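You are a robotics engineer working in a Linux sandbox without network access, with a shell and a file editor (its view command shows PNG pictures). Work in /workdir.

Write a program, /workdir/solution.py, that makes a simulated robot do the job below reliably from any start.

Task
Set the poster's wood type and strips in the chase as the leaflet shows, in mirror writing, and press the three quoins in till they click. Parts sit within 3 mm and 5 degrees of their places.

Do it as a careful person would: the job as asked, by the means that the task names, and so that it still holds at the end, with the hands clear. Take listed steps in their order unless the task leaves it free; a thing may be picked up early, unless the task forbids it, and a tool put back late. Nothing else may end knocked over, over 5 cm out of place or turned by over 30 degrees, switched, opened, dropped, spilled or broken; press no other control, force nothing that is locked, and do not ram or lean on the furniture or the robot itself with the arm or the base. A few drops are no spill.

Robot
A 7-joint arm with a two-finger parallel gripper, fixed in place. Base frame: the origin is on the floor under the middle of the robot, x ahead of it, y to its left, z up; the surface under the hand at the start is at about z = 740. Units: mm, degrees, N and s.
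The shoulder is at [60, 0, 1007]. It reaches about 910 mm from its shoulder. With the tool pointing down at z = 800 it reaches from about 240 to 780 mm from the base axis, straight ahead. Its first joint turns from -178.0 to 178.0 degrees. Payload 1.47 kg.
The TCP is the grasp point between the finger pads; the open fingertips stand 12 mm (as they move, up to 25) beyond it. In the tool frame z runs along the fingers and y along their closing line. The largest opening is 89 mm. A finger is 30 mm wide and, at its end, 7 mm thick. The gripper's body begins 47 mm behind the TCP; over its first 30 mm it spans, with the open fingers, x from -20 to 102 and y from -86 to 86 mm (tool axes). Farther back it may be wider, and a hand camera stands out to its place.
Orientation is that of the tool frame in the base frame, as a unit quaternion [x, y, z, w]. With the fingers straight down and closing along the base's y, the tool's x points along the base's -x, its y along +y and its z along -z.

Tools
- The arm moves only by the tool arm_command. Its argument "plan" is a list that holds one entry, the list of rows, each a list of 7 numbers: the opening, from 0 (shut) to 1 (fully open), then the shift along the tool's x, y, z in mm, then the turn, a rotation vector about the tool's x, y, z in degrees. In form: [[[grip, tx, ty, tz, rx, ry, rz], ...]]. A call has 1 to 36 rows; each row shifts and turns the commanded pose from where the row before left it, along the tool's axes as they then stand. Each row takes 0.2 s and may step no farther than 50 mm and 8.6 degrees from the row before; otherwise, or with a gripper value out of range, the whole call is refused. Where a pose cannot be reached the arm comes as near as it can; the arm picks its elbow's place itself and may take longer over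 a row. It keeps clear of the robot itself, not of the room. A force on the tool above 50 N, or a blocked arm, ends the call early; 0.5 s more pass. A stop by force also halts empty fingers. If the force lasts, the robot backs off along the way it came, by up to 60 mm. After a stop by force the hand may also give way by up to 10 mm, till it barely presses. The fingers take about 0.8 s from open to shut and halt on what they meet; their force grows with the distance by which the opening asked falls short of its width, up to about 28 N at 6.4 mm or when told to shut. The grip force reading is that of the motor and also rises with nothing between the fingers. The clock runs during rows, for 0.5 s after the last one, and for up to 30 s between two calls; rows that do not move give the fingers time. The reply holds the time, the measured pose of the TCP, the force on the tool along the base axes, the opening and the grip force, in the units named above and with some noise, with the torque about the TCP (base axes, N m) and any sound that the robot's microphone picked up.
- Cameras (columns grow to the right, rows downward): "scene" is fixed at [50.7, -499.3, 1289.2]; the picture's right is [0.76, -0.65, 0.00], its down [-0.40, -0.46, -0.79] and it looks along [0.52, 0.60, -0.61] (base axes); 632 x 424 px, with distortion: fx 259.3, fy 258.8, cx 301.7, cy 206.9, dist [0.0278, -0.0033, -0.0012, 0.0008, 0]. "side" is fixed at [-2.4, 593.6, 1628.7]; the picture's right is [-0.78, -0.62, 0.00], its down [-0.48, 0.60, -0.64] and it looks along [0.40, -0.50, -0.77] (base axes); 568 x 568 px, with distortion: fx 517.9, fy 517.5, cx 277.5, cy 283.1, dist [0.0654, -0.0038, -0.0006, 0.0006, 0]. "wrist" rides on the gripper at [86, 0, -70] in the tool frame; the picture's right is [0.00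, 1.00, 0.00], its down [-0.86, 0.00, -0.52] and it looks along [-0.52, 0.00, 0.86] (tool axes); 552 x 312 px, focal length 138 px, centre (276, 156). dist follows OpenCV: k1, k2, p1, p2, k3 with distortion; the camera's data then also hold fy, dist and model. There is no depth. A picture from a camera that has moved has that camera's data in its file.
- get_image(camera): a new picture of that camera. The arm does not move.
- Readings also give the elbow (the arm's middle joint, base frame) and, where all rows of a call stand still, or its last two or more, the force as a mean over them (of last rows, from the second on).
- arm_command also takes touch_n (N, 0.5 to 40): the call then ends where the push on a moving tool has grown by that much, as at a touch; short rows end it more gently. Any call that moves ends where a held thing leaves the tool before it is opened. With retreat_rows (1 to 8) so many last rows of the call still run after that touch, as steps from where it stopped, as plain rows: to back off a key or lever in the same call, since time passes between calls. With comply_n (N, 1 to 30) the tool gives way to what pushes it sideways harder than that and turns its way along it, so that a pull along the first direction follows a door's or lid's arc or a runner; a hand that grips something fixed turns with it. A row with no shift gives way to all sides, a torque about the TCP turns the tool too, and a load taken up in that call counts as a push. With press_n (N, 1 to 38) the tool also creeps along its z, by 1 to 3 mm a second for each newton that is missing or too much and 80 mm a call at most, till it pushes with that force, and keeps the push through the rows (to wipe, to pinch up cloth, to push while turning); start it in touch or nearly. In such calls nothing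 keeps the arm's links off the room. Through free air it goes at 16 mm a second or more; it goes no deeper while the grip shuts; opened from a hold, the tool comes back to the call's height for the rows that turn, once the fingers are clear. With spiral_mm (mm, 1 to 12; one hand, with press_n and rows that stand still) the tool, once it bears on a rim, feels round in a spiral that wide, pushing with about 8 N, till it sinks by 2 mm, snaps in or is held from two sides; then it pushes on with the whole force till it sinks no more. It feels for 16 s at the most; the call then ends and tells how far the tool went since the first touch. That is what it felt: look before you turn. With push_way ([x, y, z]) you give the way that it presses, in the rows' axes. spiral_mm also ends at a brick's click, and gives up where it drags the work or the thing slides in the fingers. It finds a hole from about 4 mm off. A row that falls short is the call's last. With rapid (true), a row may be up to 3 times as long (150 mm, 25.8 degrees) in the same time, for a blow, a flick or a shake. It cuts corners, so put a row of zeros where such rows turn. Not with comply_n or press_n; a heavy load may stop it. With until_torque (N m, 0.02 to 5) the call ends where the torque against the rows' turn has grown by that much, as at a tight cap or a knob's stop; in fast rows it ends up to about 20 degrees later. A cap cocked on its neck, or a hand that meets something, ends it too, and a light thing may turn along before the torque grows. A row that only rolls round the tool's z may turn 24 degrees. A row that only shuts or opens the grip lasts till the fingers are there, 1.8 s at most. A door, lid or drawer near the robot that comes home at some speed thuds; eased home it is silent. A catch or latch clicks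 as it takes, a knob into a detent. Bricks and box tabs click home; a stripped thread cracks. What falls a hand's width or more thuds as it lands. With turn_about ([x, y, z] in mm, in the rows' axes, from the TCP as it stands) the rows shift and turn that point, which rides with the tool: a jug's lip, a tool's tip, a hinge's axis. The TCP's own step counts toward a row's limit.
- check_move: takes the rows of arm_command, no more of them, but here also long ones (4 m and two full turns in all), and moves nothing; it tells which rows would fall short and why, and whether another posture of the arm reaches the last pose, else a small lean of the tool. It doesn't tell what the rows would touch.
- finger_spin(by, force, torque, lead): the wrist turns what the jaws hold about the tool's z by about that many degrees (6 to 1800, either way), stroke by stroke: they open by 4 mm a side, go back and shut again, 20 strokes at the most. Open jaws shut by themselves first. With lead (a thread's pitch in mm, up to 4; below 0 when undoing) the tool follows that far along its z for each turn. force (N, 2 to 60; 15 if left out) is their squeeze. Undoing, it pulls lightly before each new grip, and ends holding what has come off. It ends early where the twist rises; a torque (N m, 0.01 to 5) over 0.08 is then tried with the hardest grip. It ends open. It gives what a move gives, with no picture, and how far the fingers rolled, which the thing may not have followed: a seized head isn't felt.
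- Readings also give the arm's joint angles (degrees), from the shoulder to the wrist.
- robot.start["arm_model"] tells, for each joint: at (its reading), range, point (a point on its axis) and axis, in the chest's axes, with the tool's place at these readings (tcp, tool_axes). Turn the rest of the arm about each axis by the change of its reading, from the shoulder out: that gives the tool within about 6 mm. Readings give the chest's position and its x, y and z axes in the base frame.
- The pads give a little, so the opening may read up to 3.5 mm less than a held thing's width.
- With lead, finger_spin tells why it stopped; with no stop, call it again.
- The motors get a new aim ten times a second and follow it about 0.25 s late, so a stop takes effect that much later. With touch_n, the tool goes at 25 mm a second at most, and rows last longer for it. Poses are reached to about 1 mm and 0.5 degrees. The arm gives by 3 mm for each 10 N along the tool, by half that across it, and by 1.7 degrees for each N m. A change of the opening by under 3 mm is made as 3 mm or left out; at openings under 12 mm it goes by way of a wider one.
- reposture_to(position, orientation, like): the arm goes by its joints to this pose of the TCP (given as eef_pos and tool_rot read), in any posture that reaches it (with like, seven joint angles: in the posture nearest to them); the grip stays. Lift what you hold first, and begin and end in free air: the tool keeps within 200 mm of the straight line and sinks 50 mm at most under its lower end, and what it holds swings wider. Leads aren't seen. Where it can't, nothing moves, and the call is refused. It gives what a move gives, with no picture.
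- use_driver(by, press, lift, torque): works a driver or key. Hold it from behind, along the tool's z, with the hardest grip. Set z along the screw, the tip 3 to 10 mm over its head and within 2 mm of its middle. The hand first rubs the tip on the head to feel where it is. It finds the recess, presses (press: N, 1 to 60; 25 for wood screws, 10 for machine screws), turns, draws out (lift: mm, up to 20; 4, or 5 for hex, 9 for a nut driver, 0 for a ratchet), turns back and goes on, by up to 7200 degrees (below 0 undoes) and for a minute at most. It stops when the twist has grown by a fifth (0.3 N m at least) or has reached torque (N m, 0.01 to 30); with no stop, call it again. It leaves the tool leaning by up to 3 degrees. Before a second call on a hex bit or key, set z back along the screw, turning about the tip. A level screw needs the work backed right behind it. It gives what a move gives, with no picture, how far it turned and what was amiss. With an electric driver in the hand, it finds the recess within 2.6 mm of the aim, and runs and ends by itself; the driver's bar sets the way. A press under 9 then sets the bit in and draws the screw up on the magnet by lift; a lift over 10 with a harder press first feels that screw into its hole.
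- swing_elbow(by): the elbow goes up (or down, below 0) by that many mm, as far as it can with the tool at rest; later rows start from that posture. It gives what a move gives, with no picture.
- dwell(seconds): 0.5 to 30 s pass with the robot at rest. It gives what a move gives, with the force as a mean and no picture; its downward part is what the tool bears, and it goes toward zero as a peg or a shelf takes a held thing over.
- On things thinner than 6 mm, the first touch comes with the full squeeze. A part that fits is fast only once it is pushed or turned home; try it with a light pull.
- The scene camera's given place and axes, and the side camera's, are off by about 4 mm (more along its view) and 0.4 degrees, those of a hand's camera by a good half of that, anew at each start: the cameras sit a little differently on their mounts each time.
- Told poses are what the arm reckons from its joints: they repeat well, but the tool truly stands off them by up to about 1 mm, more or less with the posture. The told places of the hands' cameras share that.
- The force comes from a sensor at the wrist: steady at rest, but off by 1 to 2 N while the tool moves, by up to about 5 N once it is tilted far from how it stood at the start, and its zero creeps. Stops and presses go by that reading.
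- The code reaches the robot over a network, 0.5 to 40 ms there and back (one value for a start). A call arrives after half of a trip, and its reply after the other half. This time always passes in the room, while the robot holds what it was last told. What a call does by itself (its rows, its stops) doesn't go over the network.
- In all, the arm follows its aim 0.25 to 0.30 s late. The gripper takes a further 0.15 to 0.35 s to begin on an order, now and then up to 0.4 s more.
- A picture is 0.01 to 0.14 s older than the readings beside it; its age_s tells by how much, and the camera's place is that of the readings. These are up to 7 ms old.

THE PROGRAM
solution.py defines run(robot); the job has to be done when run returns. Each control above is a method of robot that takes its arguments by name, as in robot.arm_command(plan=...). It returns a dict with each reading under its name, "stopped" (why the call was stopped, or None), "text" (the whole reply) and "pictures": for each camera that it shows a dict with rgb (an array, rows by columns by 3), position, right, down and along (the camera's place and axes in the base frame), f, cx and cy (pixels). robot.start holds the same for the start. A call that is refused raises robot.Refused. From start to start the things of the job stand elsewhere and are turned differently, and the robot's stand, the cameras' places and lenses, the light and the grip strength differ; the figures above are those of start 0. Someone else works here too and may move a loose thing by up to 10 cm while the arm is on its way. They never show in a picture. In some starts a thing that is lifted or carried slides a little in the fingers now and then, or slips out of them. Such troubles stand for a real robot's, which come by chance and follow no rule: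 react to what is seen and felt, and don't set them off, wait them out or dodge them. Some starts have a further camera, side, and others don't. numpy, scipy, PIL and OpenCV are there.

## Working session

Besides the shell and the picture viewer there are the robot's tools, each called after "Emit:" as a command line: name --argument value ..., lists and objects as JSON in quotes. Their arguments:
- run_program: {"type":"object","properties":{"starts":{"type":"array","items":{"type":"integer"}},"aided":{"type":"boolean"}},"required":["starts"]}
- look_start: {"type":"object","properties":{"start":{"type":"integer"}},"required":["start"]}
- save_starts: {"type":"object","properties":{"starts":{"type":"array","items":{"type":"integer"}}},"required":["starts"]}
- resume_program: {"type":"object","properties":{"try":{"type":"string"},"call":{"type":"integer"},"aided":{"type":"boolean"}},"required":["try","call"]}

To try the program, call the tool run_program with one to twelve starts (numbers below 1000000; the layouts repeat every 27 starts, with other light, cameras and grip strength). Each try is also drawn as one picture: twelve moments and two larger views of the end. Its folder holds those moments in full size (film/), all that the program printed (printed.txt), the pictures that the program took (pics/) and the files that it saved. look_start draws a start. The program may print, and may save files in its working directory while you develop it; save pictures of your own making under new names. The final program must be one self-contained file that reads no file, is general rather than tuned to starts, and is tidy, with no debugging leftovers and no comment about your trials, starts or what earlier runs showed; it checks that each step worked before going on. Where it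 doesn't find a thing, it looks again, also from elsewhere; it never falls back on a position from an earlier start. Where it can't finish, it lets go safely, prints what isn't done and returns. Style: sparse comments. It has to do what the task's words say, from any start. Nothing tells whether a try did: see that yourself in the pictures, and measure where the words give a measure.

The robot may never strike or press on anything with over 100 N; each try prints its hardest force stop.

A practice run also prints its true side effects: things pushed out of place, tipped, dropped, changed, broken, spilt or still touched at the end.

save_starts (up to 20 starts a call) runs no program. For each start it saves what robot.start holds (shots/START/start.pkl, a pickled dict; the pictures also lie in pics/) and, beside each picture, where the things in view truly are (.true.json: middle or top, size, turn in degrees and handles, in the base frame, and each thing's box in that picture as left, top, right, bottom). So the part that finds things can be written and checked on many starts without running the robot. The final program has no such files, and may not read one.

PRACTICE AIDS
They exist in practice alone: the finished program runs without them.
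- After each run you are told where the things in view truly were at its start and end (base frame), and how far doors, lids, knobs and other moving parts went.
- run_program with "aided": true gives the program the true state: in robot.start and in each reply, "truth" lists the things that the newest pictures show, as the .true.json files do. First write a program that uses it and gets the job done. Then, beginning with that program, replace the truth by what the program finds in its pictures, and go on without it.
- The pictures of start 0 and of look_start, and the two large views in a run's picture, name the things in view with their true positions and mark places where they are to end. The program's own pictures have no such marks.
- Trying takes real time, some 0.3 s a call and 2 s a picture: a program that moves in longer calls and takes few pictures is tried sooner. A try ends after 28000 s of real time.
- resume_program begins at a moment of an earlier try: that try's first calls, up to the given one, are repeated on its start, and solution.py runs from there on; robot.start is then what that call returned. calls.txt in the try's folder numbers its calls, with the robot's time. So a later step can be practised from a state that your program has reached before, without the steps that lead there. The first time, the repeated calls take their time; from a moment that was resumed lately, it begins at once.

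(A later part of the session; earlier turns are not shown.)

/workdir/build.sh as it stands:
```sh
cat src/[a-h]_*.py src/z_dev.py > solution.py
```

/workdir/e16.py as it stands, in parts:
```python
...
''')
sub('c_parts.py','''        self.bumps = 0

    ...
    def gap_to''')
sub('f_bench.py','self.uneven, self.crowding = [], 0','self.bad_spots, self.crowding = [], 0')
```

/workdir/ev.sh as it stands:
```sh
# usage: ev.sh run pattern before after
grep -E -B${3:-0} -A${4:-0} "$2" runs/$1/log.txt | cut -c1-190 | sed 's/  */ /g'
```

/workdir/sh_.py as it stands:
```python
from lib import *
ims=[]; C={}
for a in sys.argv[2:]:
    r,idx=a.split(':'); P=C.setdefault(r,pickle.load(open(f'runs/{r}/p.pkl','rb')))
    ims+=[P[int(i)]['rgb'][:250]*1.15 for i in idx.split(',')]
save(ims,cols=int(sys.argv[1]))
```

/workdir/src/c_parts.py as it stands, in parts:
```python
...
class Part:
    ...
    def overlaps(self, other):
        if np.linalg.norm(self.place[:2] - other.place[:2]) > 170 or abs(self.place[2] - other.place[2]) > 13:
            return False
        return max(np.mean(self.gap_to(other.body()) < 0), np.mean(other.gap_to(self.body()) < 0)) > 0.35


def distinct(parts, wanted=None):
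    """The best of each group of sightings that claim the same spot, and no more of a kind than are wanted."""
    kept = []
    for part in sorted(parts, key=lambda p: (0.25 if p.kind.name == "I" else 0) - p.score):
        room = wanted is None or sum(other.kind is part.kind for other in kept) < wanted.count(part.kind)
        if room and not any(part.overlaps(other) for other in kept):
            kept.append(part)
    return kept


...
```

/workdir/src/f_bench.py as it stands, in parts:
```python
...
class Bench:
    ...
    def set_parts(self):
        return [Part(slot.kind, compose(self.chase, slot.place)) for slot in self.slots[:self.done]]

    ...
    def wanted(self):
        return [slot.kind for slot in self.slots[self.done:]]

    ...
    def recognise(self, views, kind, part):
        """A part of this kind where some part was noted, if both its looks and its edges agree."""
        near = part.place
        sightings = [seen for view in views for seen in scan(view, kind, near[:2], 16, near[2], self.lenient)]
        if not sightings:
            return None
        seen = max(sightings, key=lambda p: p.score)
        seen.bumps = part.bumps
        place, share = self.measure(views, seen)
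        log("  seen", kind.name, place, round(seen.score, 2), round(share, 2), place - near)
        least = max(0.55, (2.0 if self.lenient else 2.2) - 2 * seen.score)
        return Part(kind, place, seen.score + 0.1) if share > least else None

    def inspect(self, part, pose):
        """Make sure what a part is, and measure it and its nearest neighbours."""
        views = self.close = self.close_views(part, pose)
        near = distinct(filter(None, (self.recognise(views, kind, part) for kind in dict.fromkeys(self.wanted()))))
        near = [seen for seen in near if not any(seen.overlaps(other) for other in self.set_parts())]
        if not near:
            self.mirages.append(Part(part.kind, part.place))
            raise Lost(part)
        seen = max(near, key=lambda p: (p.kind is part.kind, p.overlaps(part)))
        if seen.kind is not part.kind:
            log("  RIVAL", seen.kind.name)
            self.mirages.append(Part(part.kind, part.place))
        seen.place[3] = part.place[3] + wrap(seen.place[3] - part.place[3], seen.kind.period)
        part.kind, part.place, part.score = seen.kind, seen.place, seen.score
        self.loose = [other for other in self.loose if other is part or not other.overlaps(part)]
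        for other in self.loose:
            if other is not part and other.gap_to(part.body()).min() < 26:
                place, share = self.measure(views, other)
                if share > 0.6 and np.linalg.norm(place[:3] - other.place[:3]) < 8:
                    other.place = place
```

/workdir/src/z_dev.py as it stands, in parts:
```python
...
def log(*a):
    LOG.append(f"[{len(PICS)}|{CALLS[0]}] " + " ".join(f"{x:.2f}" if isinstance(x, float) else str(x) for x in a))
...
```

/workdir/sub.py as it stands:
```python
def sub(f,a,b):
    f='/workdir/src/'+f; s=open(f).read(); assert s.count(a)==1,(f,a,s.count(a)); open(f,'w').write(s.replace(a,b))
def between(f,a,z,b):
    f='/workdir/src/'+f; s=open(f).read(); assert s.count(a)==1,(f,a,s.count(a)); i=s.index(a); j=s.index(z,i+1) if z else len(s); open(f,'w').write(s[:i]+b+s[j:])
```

```bash
cd /workdir && python sh_.py 2 038_start2014:74,75; grep -h -E "seen (I|T|E|N|D|P|U) " runs/03[6-8]_*/log.txt | awk '{print $3}' | sort | uniq -c; python - <<'E'
import glob,re
import numpy as np
# pairs seen at one inspection
rows=[]
for f in sorted(glob.glob('runs/0[2-3]*/log.txt')):
    grp={}
    want=None
    for l in open(f):
        m=re.match(r'\[(\d+)\|(\d+)\] (\S.*?) \[',l)
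        if m and not l.split('] ')[1].startswith(' '): want=m.group(3)
        m=re.match(r'\[(\d+)\|\d+\]   seen (.*?) \[(.*?)\] (\S+) (\S+) \[',l)
        if m: grp.setdefault((m.group(1),want),[]).append((m.group(2),float(m.group(4)),float(m.group(5))))
    for (k,w),v in grp.items():
        if any(n=='I' for n,_,_ in v) and len(v)>1: print(f[5:-8],w,v)
E
```

```text
    118 D
     30 E
    138 I
     30 N
     32 P
     90 T
     53 U
021_start43 N [('N', 0.92, 0.82), ('I', 0.75, 0.8)]
021_start43 E [('E', 0.9, 0.99), ('I', 0.72, 0.86)]
021_start43 P [('P', 0.93, 0.98), ('I', 0.75, 0.92), ('T', 0.68, 0.73)]
021_start43 I [('I', 0.9, 0.95), ('T', 0.77, 0.65)]
021_start56 N [('N', 0.85, 0.95), ('I', 0.76, 0.85)]
021_start56 E [('E', 0.93, 1.0), ('I', 0.77, 0.88)]
021_start56 P [('P', 0.9, 0.86), ('I', 0.74, 0.85)]
021_start60 N [('N', 0.85, 0.91), ('I', 0.73, 0.77)]
021_start60 E [('E', 0.9, 1.0), ('I', 0.74, 0.88)]
021_start60 P [('P', 0.95, 0.98), ('I', 0.78, 0.9)]
022_start44 N [('N', 0.87, 0.95), ('I', 0.75, 0.87)]
022_start44 E [('E', 0.9, 1.0), ('I', 0.74, 0.87)]
022_start44 P [('P', 0.92, 1.0), ('I', 0.71, 0.91)]
022_start45 N [('N', 0.85, 0.91), ('I', 0.78, 0.76)]
022_start45 E [('E', 0.88, 0.98), ('I', 0.74, 0.82)]
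022_start45 P [('P', 0.9, 0.99), ('I', 0.76, 0.9)]
022_start45 I [('I', 0.93, 1.0), ('T', 0.72, 0.66)]
022_start46 N [('N', 0.91, 0.95), ('I', 0.77, 0.82)]
022_start46 E [('E', 0.93, 0.94), ('I', 0.72, 0.82)]
022_start46 P [('P', 0.91, 1.0), ('I', 0.75, 0.92)]
022_start46 I [('I', 0.94, 1.0), ('T', 0.72, 0.61)]
022_start47 N [('N', 0.89, 0.91), ('I', 0.73, 0.86)]
022_start47 E [('E', 0.92, 1.0), ('I', 0.75, 0.88)]
022_start47 P [('P', 0.89, 0.95), ('I', 0.77, 0.85)]
022_start47 I [('I', 0.86, 1.0), ('T', 0.68, 0.64)]
022_start48 N [('N', 0.91, 0.81), ('I', 0.75, 0.82)]
022_start48 P [('P', 0.9, 0.88), ('I', 0.73, 0.75)]
022_start49 N [('N', 0.92, 0.92), ('I', 0.74, 0.85)]
022_start49 P [('P', 0.91, 0.97), ('I', 0.76, 0.91)]
022_start49 P [('P', 0.84, 0.93), ('I', 0.73, 0.87)]
022_start49 I [('I', 0.9, 1.0), ('T', 0.69, 0.66)]
022_start50 N [('N', 0.89, 0.96), ('I', 0.76, 0.82)]
022_start50 E [('E', 0.93, 1.0), ('I', 0.75, 0.87)]
022_start50 P [('P', 0.9, 1.0), ('I', 0.77, 0.91)]
022_start51 N [('N', 0.89, 0.88), ('I', 0.74, 0.77)]
022_start51 E [('E', 0.92, 0.98), ('I', 0.72, 0.82)]
022_start51 P [('P', 0.88, 1.0), ('I', 0.75, 0.82)]
022_start52 N [('N', 0.88, 0.97), ('I', 0.72, 0.88)]
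022_start52 E [('E', 0.94, 0.98), ('I', 0.75, 0.86)]
022_start52 P [('P', 0.91, 1.0), ('I', 0.79, 0.9)]
022_start52 I [('I', 0.86, 1.0), ('T', 0.71, 0.68)]
024_start81 N [('N', 0.93, 0.99), ('I', 0.76, 0.88)]
024_start81 E [('E', 0.91, 0.98), ('I', 0.73, 0.92)]
024_start81 P [('P', 0.92, 1.0), ('I', 0.82, 0.99), ('T', 0.68, 0.81)]
024_start81 I [('I', 0.92, 1.0), ('T', 0.69, 0.63)]
024_start82 N [('N', 0.88, 0.99), ('I', 0.71, 0.87)]
024_start82 E [('E', 0.93, 0.98), ('I', 0.73, 0.94)]
024_start82 P [('P', 0.9, 0.97), ('I', 0.81, 0.9), ('T', 0.68, 0.73)]
024_start84 N [('N', 0.9, 0.86), ('I', 0.69, 0.81)]
024_start84 E [('E', 0.95, 1.0), ('I', 0.75, 0.94)]
024_start84 P [('P', 0.9, 1.0), ('I', 0.73, 0.97)]
024_start84 I [('I', 0.93, 1.0), ('T', 0.74, 0.67)]
024_start85 E [('E', 0.9, 1.0), ('I', 0.72, 0.86)]
024_start85 P [('P', 0.88, 0.89), ('I', 0.74, 0.87)]
024_start86 N [('N', 0.83, 0.74), ('I', 0.76, 0.76)]
024_start86 E [('E', 0.9, 0.79), ('I', 0.75, 0.82), ('T', 0.68, 0.61)]
024_start86 P [('P', 0.93, 0.93), ('I', 0.74, 0.98)]
024_start88 E [('E', 0.85, 0.98), ('I', 0.73, 0.91)]
024_start89 N [('N', 0.85, 0.8), ('I', 0.77, 0.7)]
024_start89 N [('N', 0.85, 0.79), ('I', 0.73, 0.72)]
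024_start89 E [('E', 0.93, 0.97), ('I', 0.7, 0.89)]
024_start89 P [('P', 0.91, 0.82), ('I', 0.78, 0.85), ('T', 0.69, 0.67)]
024_start89 I [('I', 0.83, 0.96), ('T', 0.73, 0.6)]
024_start90 N [('N', 0.86, 0.97), ('I', 0.76, 0.85)]
024_start90 E [('E', 0.85, 1.0), ('I', 0.73, 0.95)]
024_start90 P [('P', 0.91, 0.99), ('I', 0.79, 0.97), ('T', 0.68, 0.82)]
024_start91 N [('N', 0.86, 0.95), ('I', 0.73, 0.77)]
024_start91 E [('E', 0.88, 1.0), ('I', 0.71, 0.93)]
024_start91 P [('P', 0.91, 1.0), ('I', 0.77, 0.96), ('T', 0.67, 0.79)]
024_start91 I [('I', 0.88, 1.0), ('T', 0.77, 0.66)]
028_start83 N [('N', 0.87, 0.98), ('I', 0.79, 0.88)]
028_start83 E [('E', 0.95, 0.92), ('I', 0.76, 0.79)]
028_start83 P [('P', 0.92, 1.0), ('I', 0.75, 0.98)]
028_start87 P [('P', 0.88, 0.89), ('I', 0.78, 0.79)]
028_start88 E [('E', 0.83, 0.98), ('P', 0.67, 0.44), ('I', 0.7, 0.88)]
028_start88 P [('P', 0.77, 0.84), ('I', 0.71, 0.8), ('short quoin', 0.57, 0.71)]
028_start88 P [('P', 0.85, 0.98), ('I', 0.74, 0.87), ('T', 0.61, 0.76)]
028_start88 reglet [('reglet', 0.86, 0.98), ('I', 0.65, 0.54)]
028_start88 I [('I', 0.61, 0.28), ('long quoin', 0.72, 0.65)]
028_start88 I [('I', 0.87, 0.46), ('dark strip', 0.48, 0.26), ('short quoin', 0.9, 1.0), ('long quoin', 0.7, 0.53)]
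028_start88 I [('I', 0.91, 0.38), ('short quoin', 0.9, 1.0), ('long quoin', 0.71, 0.68)]
028_start88 I [('I', 0.61, 0.46), ('short quoin', 0.93, 1.0), ('long quoin', 0.8, 0.78)]
028_start92 N [('N', 0.84, 0.98), ('I', 0.76, 0.87)]
028_start92 E [('E', 0.92, 1.0), ('I', 0.74, 0.96)]
028_start92 P [('P', 0.9, 0.99), ('I', 0.74, 0.98), ('T', 0.69, 0.76)]
028_start92 P [('P', 0.9, 1.0), ('I', 0.78, 0.97)]
028_start92 I [('I', 0.94, 1.0), ('T', 0.73, 0.66)]
028_start92 I [('I', 0.68, 0.36), ('D', 0.64, 0.27), ('U', 0.61, 0.33)]
028_start92 I [('I', 0.71, 0.38), ('D', 0.65, 0.33), ('U', 0.6, 0.33)]
028_start93 N [('N', 0.85, 0.98), ('I', 0.77, 0.88)]
028_start93 P [('P', 0.91, 1.0), ('I', 0.77, 0.99)]
028_start94 N [('N', 0.85, 0.92), ('I', 0.71, 0.79)]
028_start94 E [('E', 0.93, 1.0), ('I', 0.75, 0.92)]
028_start94 P [('P', 0.92, 1.0), ('I', 0.78, 0.96), ('T', 0.7, 0.77)]
028_start95 N [('N', 0.89, 0.97), ('I', 0.73, 0.82)]
028_start95 E [('E', 0.92, 1.0), ('I', 0.75, 0.93)]
028_start95 P [('P', 0.91, 1.0), ('I', 0.78, 0.98)]
028_start95 I [('I', 0.94, 1.0), ('T', 0.68, 0.62)]
028_start96 N [('N', 0.86, 1.0), ('I', 0.76, 0.88)]
028_start96 E [('E', 0.93, 0.99), ('I', 0.76, 0.95)]
028_start96 P [('P', 0.9, 1.0), ('I', 0.74, 0.98)]
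031_start134 N [('N', 0.9, 0.97), ('I', 0.78, 0.87)]
031_start134 E [('E', 0.94, 1.0), ('I', 0.75, 0.94)]
031_start134 P [('P', 0.88, 1.0), ('I', 0.75, 0.96)]
031_start136 N [('N', 0.84, 0.88), ('I', 0.7, 0.72)]
031_start136 E [('E', 0.95, 0.98), ('I', 0.77, 0.9)]
031_start136 P [('P', 0.85, 0.93), ('I', 0.74, 0.86)]
031_start137 N [('N', 0.84, 0.92), ('I', 0.76, 0.86)]
031_start137 E [('E', 0.91, 1.0), ('I', 0.77, 0.95)]
031_start137 P [('P', 0.89, 0.92), ('I', 0.75, 0.96), ('T', 0.68, 0.79)]
031_start137 reglet [('reglet', 0.88, 1.0), ('I', 0.71, 0.36)]
031_start138 N [('N', 0.91, 0.95), ('I', 0.69, 0.8)]
031_start138 E [('E', 0.92, 1.0), ('I', 0.72, 0.96)]
031_start138 P [('P', 0.91, 1.0), ('I', 0.77, 0.98), ('T', 0.68, 0.8)]
031_start139 N [('N', 0.89, 0.98), ('I', 0.74, 0.85)]
031_start139 E [('E', 0.92, 1.0), ('I', 0.73, 0.96)]
031_start139 P [('P', 0.91, 1.0), ('I', 0.78, 0.97), ('T', 0.69, 0.79)]
031_start143 N [('N', 0.81, 0.91), ('I', 0.75, 0.84)]
031_start143 E [('E', 0.89, 1.0), ('I', 0.72, 0.93)]
031_start143 P [('P', 0.9, 1.0), ('I', 0.79, 0.98)]
031_start143 I [('I', 0.86, 1.0), ('T', 0.69, 0.6)]
031_start53 N [('N', 0.87, 0.76), ('I', 0.78, 0.65)]
031_start53 E [('E', 0.86, 0.84), ('I', 0.69, 0.79)]
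031_start53 P [('P', 0.87, 0.86), ('I', 0.75, 0.78)]
031_start92 N [('N', 0.85, 0.98), ('I', 0.77, 0.86)]
031_start92 E [('E', 0.93, 1.0), ('I', 0.76, 0.93)]
031_start92 P [('P', 0.9, 0.96), ('I', 0.73, 0.99), ('T', 0.69, 0.79)]
031_start92 I [('I', 0.94, 1.0), ('T', 0.7, 0.65)]
031_start96 N [('N', 0.86, 0.98), ('I', 0.72, 0.88)]
031_start96 E [('E', 0.91, 1.0), ('I', 0.76, 0.94)]
031_start96 P [('P', 0.91, 1.0), ('I', 0.75, 0.98)]
031_start96 I [('I', 0.94, 1.0), ('T', 0.7, 0.67)]
036_start1015 N [('N', 0.88, 0.98), ('I', 0.74, 0.88)]
036_start1015 E [('E', 0.91, 1.0), ('I', 0.72, 0.95)]
036_start1015 P [('P', 0.93, 1.0), ('I', 0.75, 0.99), ('T', 0.67, 0.82)]
036_start1024 N [('N', 0.89, 0.85), ('I', 0.74, 0.72)]
036_start1024 E [('E', 0.88, 0.78), ('I', 0.72, 0.79)]
036_start1024 P [('P', 0.93, 0.82), ('I', 0.77, 0.84), ('T', 0.68, 0.64)]
036_start1024 I [('I', 0.82, 0.5), ('short quoin', 0.9, 1.0), ('long quoin', 0.65, 0.67)]
036_start1024 I [('I', 0.88, 0.34), ('short quoin', 0.93, 1.0), ('long quoin', 0.76, 0.67)]
036_start1024 I [('I', 0.88, 0.33), ('short quoin', 0.91, 1.0), ('long quoin', 0.71, 0.67)]
036_start1024 I [('I', 0.86, 0.32), ('short quoin', 0.91, 0.96), ('long quoin', 0.7, 0.67)]
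036_start1024 I [('I', 0.89, 0.33), ('short quoin', 0.94, 1.0), ('long quoin', 0.76, 0.67)]
036_start1024 I [('I', 0.88, 0.35), ('short quoin', 0.92, 0.97), ('long quoin', 0.76, 0.67)]
036_start1024 I [('I', 0.86, 0.34), ('short quoin', 0.93, 1.0), ('long quoin', 0.76, 0.67)]
036_start1024 I [('I', 0.85, 0.33), ('short quoin', 0.93, 1.0), ('long quoin', 0.76, 0.67)]
036_start2000 N [('N', 0.88, 0.99), ('I', 0.79, 0.88)]
036_start2000 E [('E', 0.95, 0.97), ('I', 0.76, 0.9)]
036_start2000 P [('P', 0.93, 1.0), ('I', 0.75, 0.96), ('T', 0.68, 0.8)]
036_start2001 E [('E', 0.91, 1.0), ('I', 0.77, 0.96)]
036_start2001 P [('P', 0.92, 1.0), ('I', 0.74, 0.98), ('T', 0.68, 0.79)]
036_start2001 I [('I', 0.94, 1.0), ('T', 0.74, 0.68)]
036_start2002 N [('N', 0.9, 0.99), ('I', 0.71, 0.86)]
036_start2002 E [('E', 0.93, 1.0), ('I', 0.75, 0.96)]
036_start2002 P [('P', 0.92, 1.0), ('I', 0.79, 0.98), ('T', 0.69, 0.79)]
036_start2003 N [('N', 0.82, 0.84), ('I', 0.74, 0.79)]
036_start2003 E [('E', 0.91, 1.0), ('I', 0.71, 0.94)]
036_start2003 P [('P', 0.92, 0.99), ('I', 0.73, 0.97)]
036_start2003 I [('I', 0.9, 1.0), ('T', 0.72, 0.65)]
036_start2004 N [('N', 0.86, 0.89), ('I', 0.71, 0.7)]
036_start2004 E [('E', 0.89, 0.98), ('I', 0.71, 0.92)]
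036_start2004 P [('P', 0.93, 0.94), ('I', 0.75, 0.97)]
036_start2004 I [('I', 0.85, 0.94), ('T', 0.68, 0.61)]
036_start2005 N [('N', 0.9, 0.78), ('I', 0.79, 0.74)]
036_start2005 E [('E', 0.89, 0.92), ('I', 0.72, 0.85)]
036_start2005 P [('P', 0.88, 0.85), ('I', 0.74, 0.93)]
036_start2005 I [('I', 0.87, 0.36), ('dark strip', 0.61, 0.51), ('short quoin', 0.91, 1.0), ('long quoin', 0.71, 0.54)]
037_start1020 N [('N', 0.93, 0.93), ('I', 0.79, 0.79)]
037_start1020 P [('P', 0.9, 1.0), ('I', 0.71, 0.98)]
037_start1020 I [('I', 0.89, 1.0), ('T', 0.68, 0.62)]
037_start1024 N [('N', 0.89, 0.7), ('I', 0.77, 0.67)]
037_start1024 E [('E', 0.92, 0.69), ('I', 0.74, 0.65)]
037_start1024 P [('P', 0.92, 0.84), ('I', 0.79, 0.9), ('T', 0.68, 0.62)]
037_start2006 N [('N', 0.76, 0.8), ('I', 0.74, 0.73)]
037_start2006 E [('E', 0.88, 0.97), ('I', 0.69, 0.85)]
037_start2006 P [('P', 0.86, 1.0), ('I', 0.77, 0.87)]
037_start2007 N [('N', 0.92, 0.96), ('I', 0.77, 0.84)]
037_start2007 E [('E', 0.93, 1.0), ('I', 0.72, 0.95)]
037_start2007 P [('P', 0.89, 0.94), ('I', 0.77, 0.89)]
037_start2008 N [('N', 0.88, 0.88), ('I', 0.76, 0.79)]
037_start2008 E [('E', 0.89, 0.85), ('I', 0.7, 0.82)]
037_start2008 P [('P', 0.93, 0.82), ('I', 0.76, 0.79), ('T', 0.68, 0.63)]
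037_start2008 I [('I', 0.86, 1.0), ('T', 0.7, 0.62)]
037_start2009 N [('N', 0.85, 0.98), ('I', 0.76, 0.85)]
037_start2009 E [('E', 0.95, 1.0), ('I', 0.75, 0.95)]
037_start2009 P [('P', 0.9, 1.0), ('I', 0.73, 0.99), ('T', 0.69, 0.79)]
037_start2009 I [('I', 0.93, 1.0), ('T', 0.71, 0.65)]
037_start2010 N [('N', 0.83, 0.88), ('I', 0.74, 0.82)]
037_start2010 P [('P', 0.89, 1.0), ('I', 0.76, 0.96)]
037_start2011 N [('N', 0.8, 0.92), ('I', 0.71, 0.82)]
037_start2011 E [('E', 0.94, 1.0), ('I', 0.74, 0.93)]
037_start2011 P [('P', 0.9, 1.0), ('I', 0.76, 0.96)]
037_start2012 N [('N', 0.9, 0.94), ('I', 0.75, 0.81)]
037_start2012 E [('E', 0.93, 1.0), ('I', 0.76, 0.93)]
037_start2012 P [('P', 0.9, 1.0), ('I', 0.77, 0.96)]
037_start2013 N [('N', 0.83, 0.94), ('I', 0.7, 0.68)]
037_start2013 E [('E', 0.93, 1.0), ('I', 0.75, 0.95)]
037_start2013 P [('P', 0.9, 1.0), ('I', 0.78, 0.98)]
037_start2013 I [('I', 0.9, 1.0), ('T', 0.69, 0.67)]
038_start2011 N [('N', 0.8, 0.91), ('I', 0.71, 0.88)]
038_start2011 E [('E', 0.93, 1.0), ('I', 0.74, 0.93)]
038_start2011 P [('P', 0.87, 1.0), ('I', 0.73, 0.96)]
038_start2014 N [('N', 0.9, 0.92), ('I', 0.74, 0.85)]
038_start2014 E [('E', 0.9, 1.0), ('I', 0.73, 0.96)]
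038_start2014 P [('P', 0.9, 1.0), ('I', 0.73, 0.97), ('T', 0.67, 0.8)]
038_start2014 I [('I', 0.86, 0.94), ('T', 0.78, 0.66)]
038_start2014 I [('I', 0.86, 1.0), ('T', 0.77, 0.67)]
038_start2014 I [('I', 0.68, 0.87), ('D', 0.61, 0.19)]
038_start2014 I [('I', 0.89, 1.0), ('T', 0.76, 0.67)]
038_start2015 N [('N', 0.88, 0.98), ('I', 0.76, 0.88)]
038_start2015 E [('E', 0.88, 0.99), ('I', 0.72, 0.95)]
038_start2015 P [('P', 0.92, 1.0), ('I', 0.75, 0.99)]
038_start2016 N [('N', 0.86, 0.97), ('I', 0.75, 0.88)]
038_start2016 E [('E', 0.93, 0.99), ('I', 0.75, 0.93)]
038_start2016 P [('P', 0.91, 1.0), ('I', 0.8, 0.97)]
038_start2017 N [('N', 0.93, 0.97), ('I', 0.8, 0.85)]
038_start2017 E [('E', 0.93, 0.97), ('I', 0.71, 0.89)]
038_start2017 P [('P', 0.89, 1.0), ('I', 0.75, 0.98)]
038_start2017 I [('I', 0.93, 1.0), ('T', 0.76, 0.61)]
038_start2018 N [('N', 0.92, 0.97), ('I', 0.74, 0.87)]
038_start2018 E [('E', 0.92, 1.0), ('I', 0.77, 0.96)]
038_start2018 P [('P', 0.91, 1.0), ('I', 0.78, 0.98)]
038_start2019 N [('N', 0.93, 0.97), ('I', 0.76, 0.87)]
038_start2019 P [('P', 0.9, 1.0), ('I', 0.74, 0.98)]
038_start2019 I [('I', 0.89, 1.0), ('T', 0.69, 0.68)]
038_start2020 N [('N', 0.92, 1.0), ('I', 0.7, 0.88)]
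038_start2020 P [('P', 0.92, 1.0), ('I', 0.74, 0.96)]
038_start2020 I [('I', 0.9, 1.0), ('T', 0.69, 0.66)]
038_start2021 N [('N', 0.9, 0.98), ('I', 0.77, 0.88)]
038_start2021 E [('E', 0.9, 1.0), ('I', 0.74, 0.96)]
038_start2021 P [('P', 0.92, 1.0), ('I', 0.78, 0.98), ('T', 0.68, 0.8)]
038_start2022 N [('N', 0.89, 0.79), ('I', 0.74, 0.7)]
038_start2022 E [('E', 0.94, 0.94), ('I', 0.73, 0.89)]
038_start2022 P [('P', 0.91, 0.83), ('I', 0.74, 0.88)]
038_start2023 N [('N', 0.88, 0.98), ('I', 0.75, 0.88)]
038_start2023 E [('E', 0.9, 1.0), ('I', 0.72, 0.95)]
038_start2023 P [('P', 0.95, 1.0), ('I', 0.81, 0.97), ('T', 0.68, 0.79)]
038_start2024 N [('N', 0.89, 0.89), ('I', 0.77, 0.76)]
038_start2024 E [('E', 0.9, 0.85), ('I', 0.69, 0.77), ('T', 0.7, 0.66)]
038_start2024 P [('P', 0.85, 0.95), ('I', 0.73, 0.82)]
```

View /workdir/v/a.png

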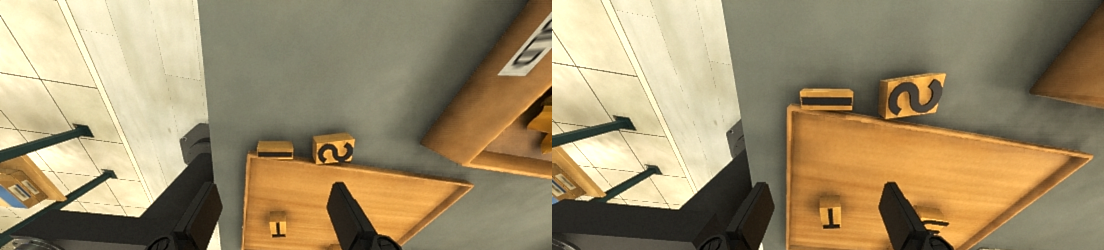

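```bash
cd /workdir && cat > e17.py <<'E'
from sub import *
sub('c_parts.py','''def distinct(parts, wanted=None):
    """The best of each group of sightings that claim the same spot, and no more of a kind than are wanted."""
    kept = []
    for part in sorted(parts, key=lambda p: (0.25 if p.kind.name == "I" else 0) - p.score):
''','''def distinct(parts, wanted=None, handicap=0.25):
    """The best of each group of sightings that claim the same spot, and no more of a kind than are wanted.

    The I has a handicap, as it also matches the stems of other letters.
    """
    kept = []
    for part in sorted(parts, key=lambda p: (handicap if p.kind.name == "I" else 0) - p.score):
''')
sub('f_bench.py','return Part(kind, place, seen.score + 0.1) if share > least else None','return Part(kind, place, seen.score + 0.3 * share - 0.15) if share > least else None')
sub('f_bench.py','''        near = distinct(filter(None, (self.recognise(views, kind, part) for kind in dict.fromkeys(self.wanted()))))
        near = [seen for seen in near if not any(seen.overlaps(other) for other in self.set_parts())]
''','''        sightings = filter(None, (self.recognise(views, kind, part) for kind in dict.fromkeys(self.wanted())))
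        near = [seen for seen in distinct(sightings, handicap=0.1) if not any(map(seen.overlaps, self.set_parts()))]
''')
E
python e17.py; sh ev.sh 038_start2019 BUMP 4 14 | cut -c1-170; echo; sh ev.sh 038_start2020 SLIP 4 16| cut -c1-170; echo; sh ev.sh 038_start2017 TOUCHED 3 3| cut -c1-170; echo;  sh ev.sh 038_start2024 RECHASE 3 3| cut -c1-170; echo; sh ev.sh 038_start2011 MISSED 4 6| cut -c1-170
```

```text
[25|99] hare [ 492.9 538.9 743.4 266.1]
[27|103] seen hare [ 493.1 539.7 743.4 268.3] 0.90 0.93 [ 0.2 0.7 0. 2.2]
[27|106] grip 180 0.00 (0, 0) 10 13.50 w 42.00 [-1.4 0. 0.2 0. -0. 0.2]
[28|109] hand [-1. -4.] -1.70 0.19 42.00
[28|111] BUMP 5.98
[28|114] SLIP 26.40 [ 451.8 132.2 793. -112.1 0. 0. ]
[28|114] LOST hare
[29|120] SEARCH 1 [(array([ 437.3, 140.6, 743.4, 70.4]), np.float64(0.92))]
[29|120] hare [ 437.3 140.6 743.4 70.4]
[31|124] seen hare [ 438.3 140.5 744.4 68.6] 0.91 0.95 [ 1. -0. 1. -1.9]
[32|126] set hare [ 19. 0. 0.6] 0.98
[32|127] NUDGE 180
[32|132] feel [ 1.2 -1.4 -0.3 1.5] 2
[33|135] set hare [ 0.6 0. 0.9] 0.97
[33|135] N [ 328.7 536.5 743.4 36. ]
[35|139] seen N [ 329.3 536. 743.4 36. ] 0.93 0.97 [ 0.6 -0.5 0. 0. ]
[35|139] seen I [ 338. 542.4 743.4 36.3] 0.76 0.87 [ 9.3 5.9 0. 0.3]
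[35|142] grip 0 0.00 (0, 0) 10 13.50 w 42.00 [ 0. -0.4 0.3 0.1 -0. -0.1]
[36|145] hand [ 0.2 -0.5] -0.70 0.84 42.00

[25|96] grip 180 0.00 (0, 0) 10 13.50 w 16.80 [ 1.3 -0.7 -0.6 0.1 -0.2 -0.1]
[26|99] hand [ 0. 0.2] 0.00 1.00 16.80
[26|101] stage 0.00 16.80
[26|105] STOP stopped in row 6: the held thing left the tool; the commanded pose is now the measured one 0.00
[26|105] SLIP 0.00 [ 531.7 184. 790.8 87.3 0. 0. ]
[26|105] LOST long strip
[27|108] SEARCH 1 [(array([ 734.6, -188.4, 744. , 140. ]), np.float64(0.97)), (array([ 528.5, 181.2, 744. , 86.7]), np.float64(0.96))]
[27|108] long strip [ 528.5 181.2 744. 86.7]
[29|112] seen long strip [ 529.5 181. 745. 86.8] 0.96 0.95 [ 1. -0.1 1. 0.1]
[29|112] z dark strip 21.60 5 0.80
[29|112] seen dark strip [ 530.7 171.4 745. 87. ] 0.62 0.94 [ 2.2 -9.8 1. 0.3]
[30|114] set long strip [ 10.8 -14.7 -0.6] 1.00
[30|115] NUDGE 90
[30|120] feel [ 2.1 -1.5 0. 0.6] 2
[31|123] set long strip [ 8.6 -0.1 0. ] 1.00
[31|124] NUDGE 180
[31|129] feel [ 0.3 -1.3 -0.1 0.8] 2
[32|132] set long strip [ 1.3 -0.3 0.1] 1.00
[32|132] hare [ 439.5 564.6 744. 39.1]
[34|136] seen hare [ 439.5 564.5 744. 39.3] 0.94 0.94 [ 0. -0.1 0. 0.2]
[34|139] grip 0 0.00 (0, 0) 10 13.50 w 42.00 [ 0.2 0.3 -0.4 -0.2 -0.1 -0.2]

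[79|467] set rule [ 1.9 -2.9 0.2] 1.00
[79|467] long strip [ 703.7 -226.5 744.7 82.2]
[81|471] seen long strip [ 704.6 -228. 740.7 83. ] 0.93 0.97 [ 0.9 -1.5 -4. 0.7]
[81|473] TOUCHED 180 0.00 (0, 0) 10 13.50 [ 0. 0. 10. 0. 0. 0.]
[81|474] LOST long strip
[82|477] SEARCH 1 [(array([ 704.6, -228. , 744.7, 82.2]), np.float64(0.94))]
[82|477] long strip [ 704.6 -228. 744.7 82.2]
[84|481] seen long strip [ 704.5 -228.2 740.7 83. ] 0.93 0.99 [-0.1 -0.2 -4. 0.8]
[84|483] TOUCHED 180 0.00 (0, 0) 5 13.50 [ 0. 0. 9.9 0. 0. 0. ]
[84|484] LOST long strip
[85|487] SEARCH 1 [(array([ 704.5, -228.2, 744.7, 82.2]), np.float64(0.94))]
[85|487] long strip [ 704.5 -228.2 744.7 82.2]
[87|491] z long strip 2.10 0 1.00
[87|491] seen long strip [ 704.5 -228.1 740.7 82.9] 0.91 1.00 [ 0.1 0. -4. 0.7]
[87|493] TOUCHED 180 32.40 (0, 0) 10 13.50 [ 0. 0. 9.9 0. 0. 0. ]
[87|494] LOST long strip
[88|497] SEARCH 1 [(array([ 704.5, -228.1, 744.7, 82.2]), np.float64(0.94))]
[101|523] SURVEY 13 missing []

[107|588] dark strip [ 521. 218.5 744. 134. ]
[109|592] seen dark strip [ 523.5 220.4 744. 134. ] 0.93 0.91 [ 2.6 2. 0. -0. ]
[109|595] grip 180 0.00 (0, 0) 10 13.50 w 16.70 [-0.3 -0. 0.7 0.1 0.1 0. ]
[110|598] RECHASE 0.36
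[112|602] hand [ 2.5 -2.7] 1.10 0.43 16.70
[112|604] stage 0.00 16.70
[112|611] feel [-0.3 -0.6 0.6 1.1] 2
--
[122|660] long quoin [ 561.4 118.9 744. 37.2]
[124|664] seen long quoin [ 562.3 119.5 744. 37.8] 0.95 1.00 [ 0.9 0.7 0. 0.6]
[124|667] grip 0 0.00 (0, 0) 10 13.50 w 19.60 [ 0.4 0.3 -1.3 -0.3 -0.1 0.1]
[125|670] RECHASE 0.31
[127|674] hand [-2.7 0.1] -1.60 0.42 19.60
[127|676] quoin 0 17.20 [-0.2 -0.5 -0.7]
[128|680] set long quoin [-0.3 -1.9 -0.9] 1.00

[67|322] POSTURE [-50.6, 2.4, 116.8, 124.5, -2.6, 56.8, 2.0] [60.4, -1.1, 5.2, 124.5, 0.3, 56.8, -0.4] [ 0.1 0.5 0. 0.1 -0.1 0.2]
[69|326] seen O [ 191.9 325.4 740.2 29.9] 0.81 1.00 [-0.3 0.8 -4. -0.1]
[69|326] seen D [ 192.4 325.6 740.2 209.7] 0.68 0.59 [ 0.2 1.1 -4. 179.7]
[69|329] grip 0 0.00 (0, 0) 10 13.50 w 0.00 [ 0.2 -0.1 -0.1 0. -0.1 -0.2]
[69|329] MISSED
[69|331] LOST O
[70|334] SEARCH 1 [(array([ 255.3, 276.9, 744.2, 27. ]), np.float64(0.86))]
[70|334] O [ 255.3 276.9 744.2 27. ]
[72|338] seen O [ 257.9 276.7 740.2 30.7] 0.83 1.00 [ 2.5 -0.2 -4. 3.7]
[72|338] seen D [ 258.4 277. 740.2 210.5] 0.69 0.57 [ 3. 0.1 -4. 183.5]
[72|341] grip 0 0.00 (0, 0) 10 13.50 w 42.00 [ 0.1 -0.2 0.1 -0.2 -0.1 0. ]
```

```bash
cd /workdir && sed -n '/\[101|523\]/,+22p' runs/038_start2017/log.txt | cut -c1-160; sh build.sh; cp -r src old/src_039
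```

```text
[101|523] SURVEY 13 missing []
[101|523] long strip [ 704.5 -228.1  744.7   82.2]
[103|527]   seen long strip [ 704.7 -227.9  740.7   82.9] 0.93 0.99 [ 0.2  0.2 -4.   0.7]
[103|530]   grip 180 -32.40 (0, 0) 10 13.50 w 16.80 [ 0.7  0.6  2.   0.2 -0.1 -0.1]
[104|533]   hand [ 3.8 -0.4] 0.00 1.00 16.80
[104|535]   stage 0.00 16.80
[104|542]   feel [-0.7 -0.4 -0.   1.5] 2
[104|546]   feel [-0.  -1.  -0.1  0.8] 2
[105|550]   set long strip [ 4.1 -1.3 -0.1] 1.00
[105|551]   NUDGE 180
[105|555]   feel [ 0.1 -1.   0.2  0.8] 2
[106|558]   set long strip [ 0.4 -1.4 -0. ] 1.00
[106|558] dark strip [ 430.7 -175.2  744.7   89.3]
[108|562]   seen dark strip [ 430.3 -175.5  744.7   89.2] 0.94 0.96 [-0.4 -0.2  0.  -0.1]
[108|565]   grip 180 0.00 (0, 0) 10 13.50 w 16.80 [ 0.3 -0.3 -0.   0.1 -0.2  0.1]
[109|568]   hand [-0.2 -0.5] -0.30 0.85 16.80
[109|570]   stage 0.00 16.80
[109|577]   feel [-0.6 -0.6  0.1  1.4] 2
[109|581]   feel [-1.5 -1.3  0.   1.5] 2
[110|585]   set dark strip [ 2.5 -0.  -0.8] 1.00
[110|586]   NUDGE 180
[110|590]   feel [-1.3 -0.8  0.1  1.3] 2
[111|594]   set dark strip [ 1.2 -0.  -0.2] 1.00
```

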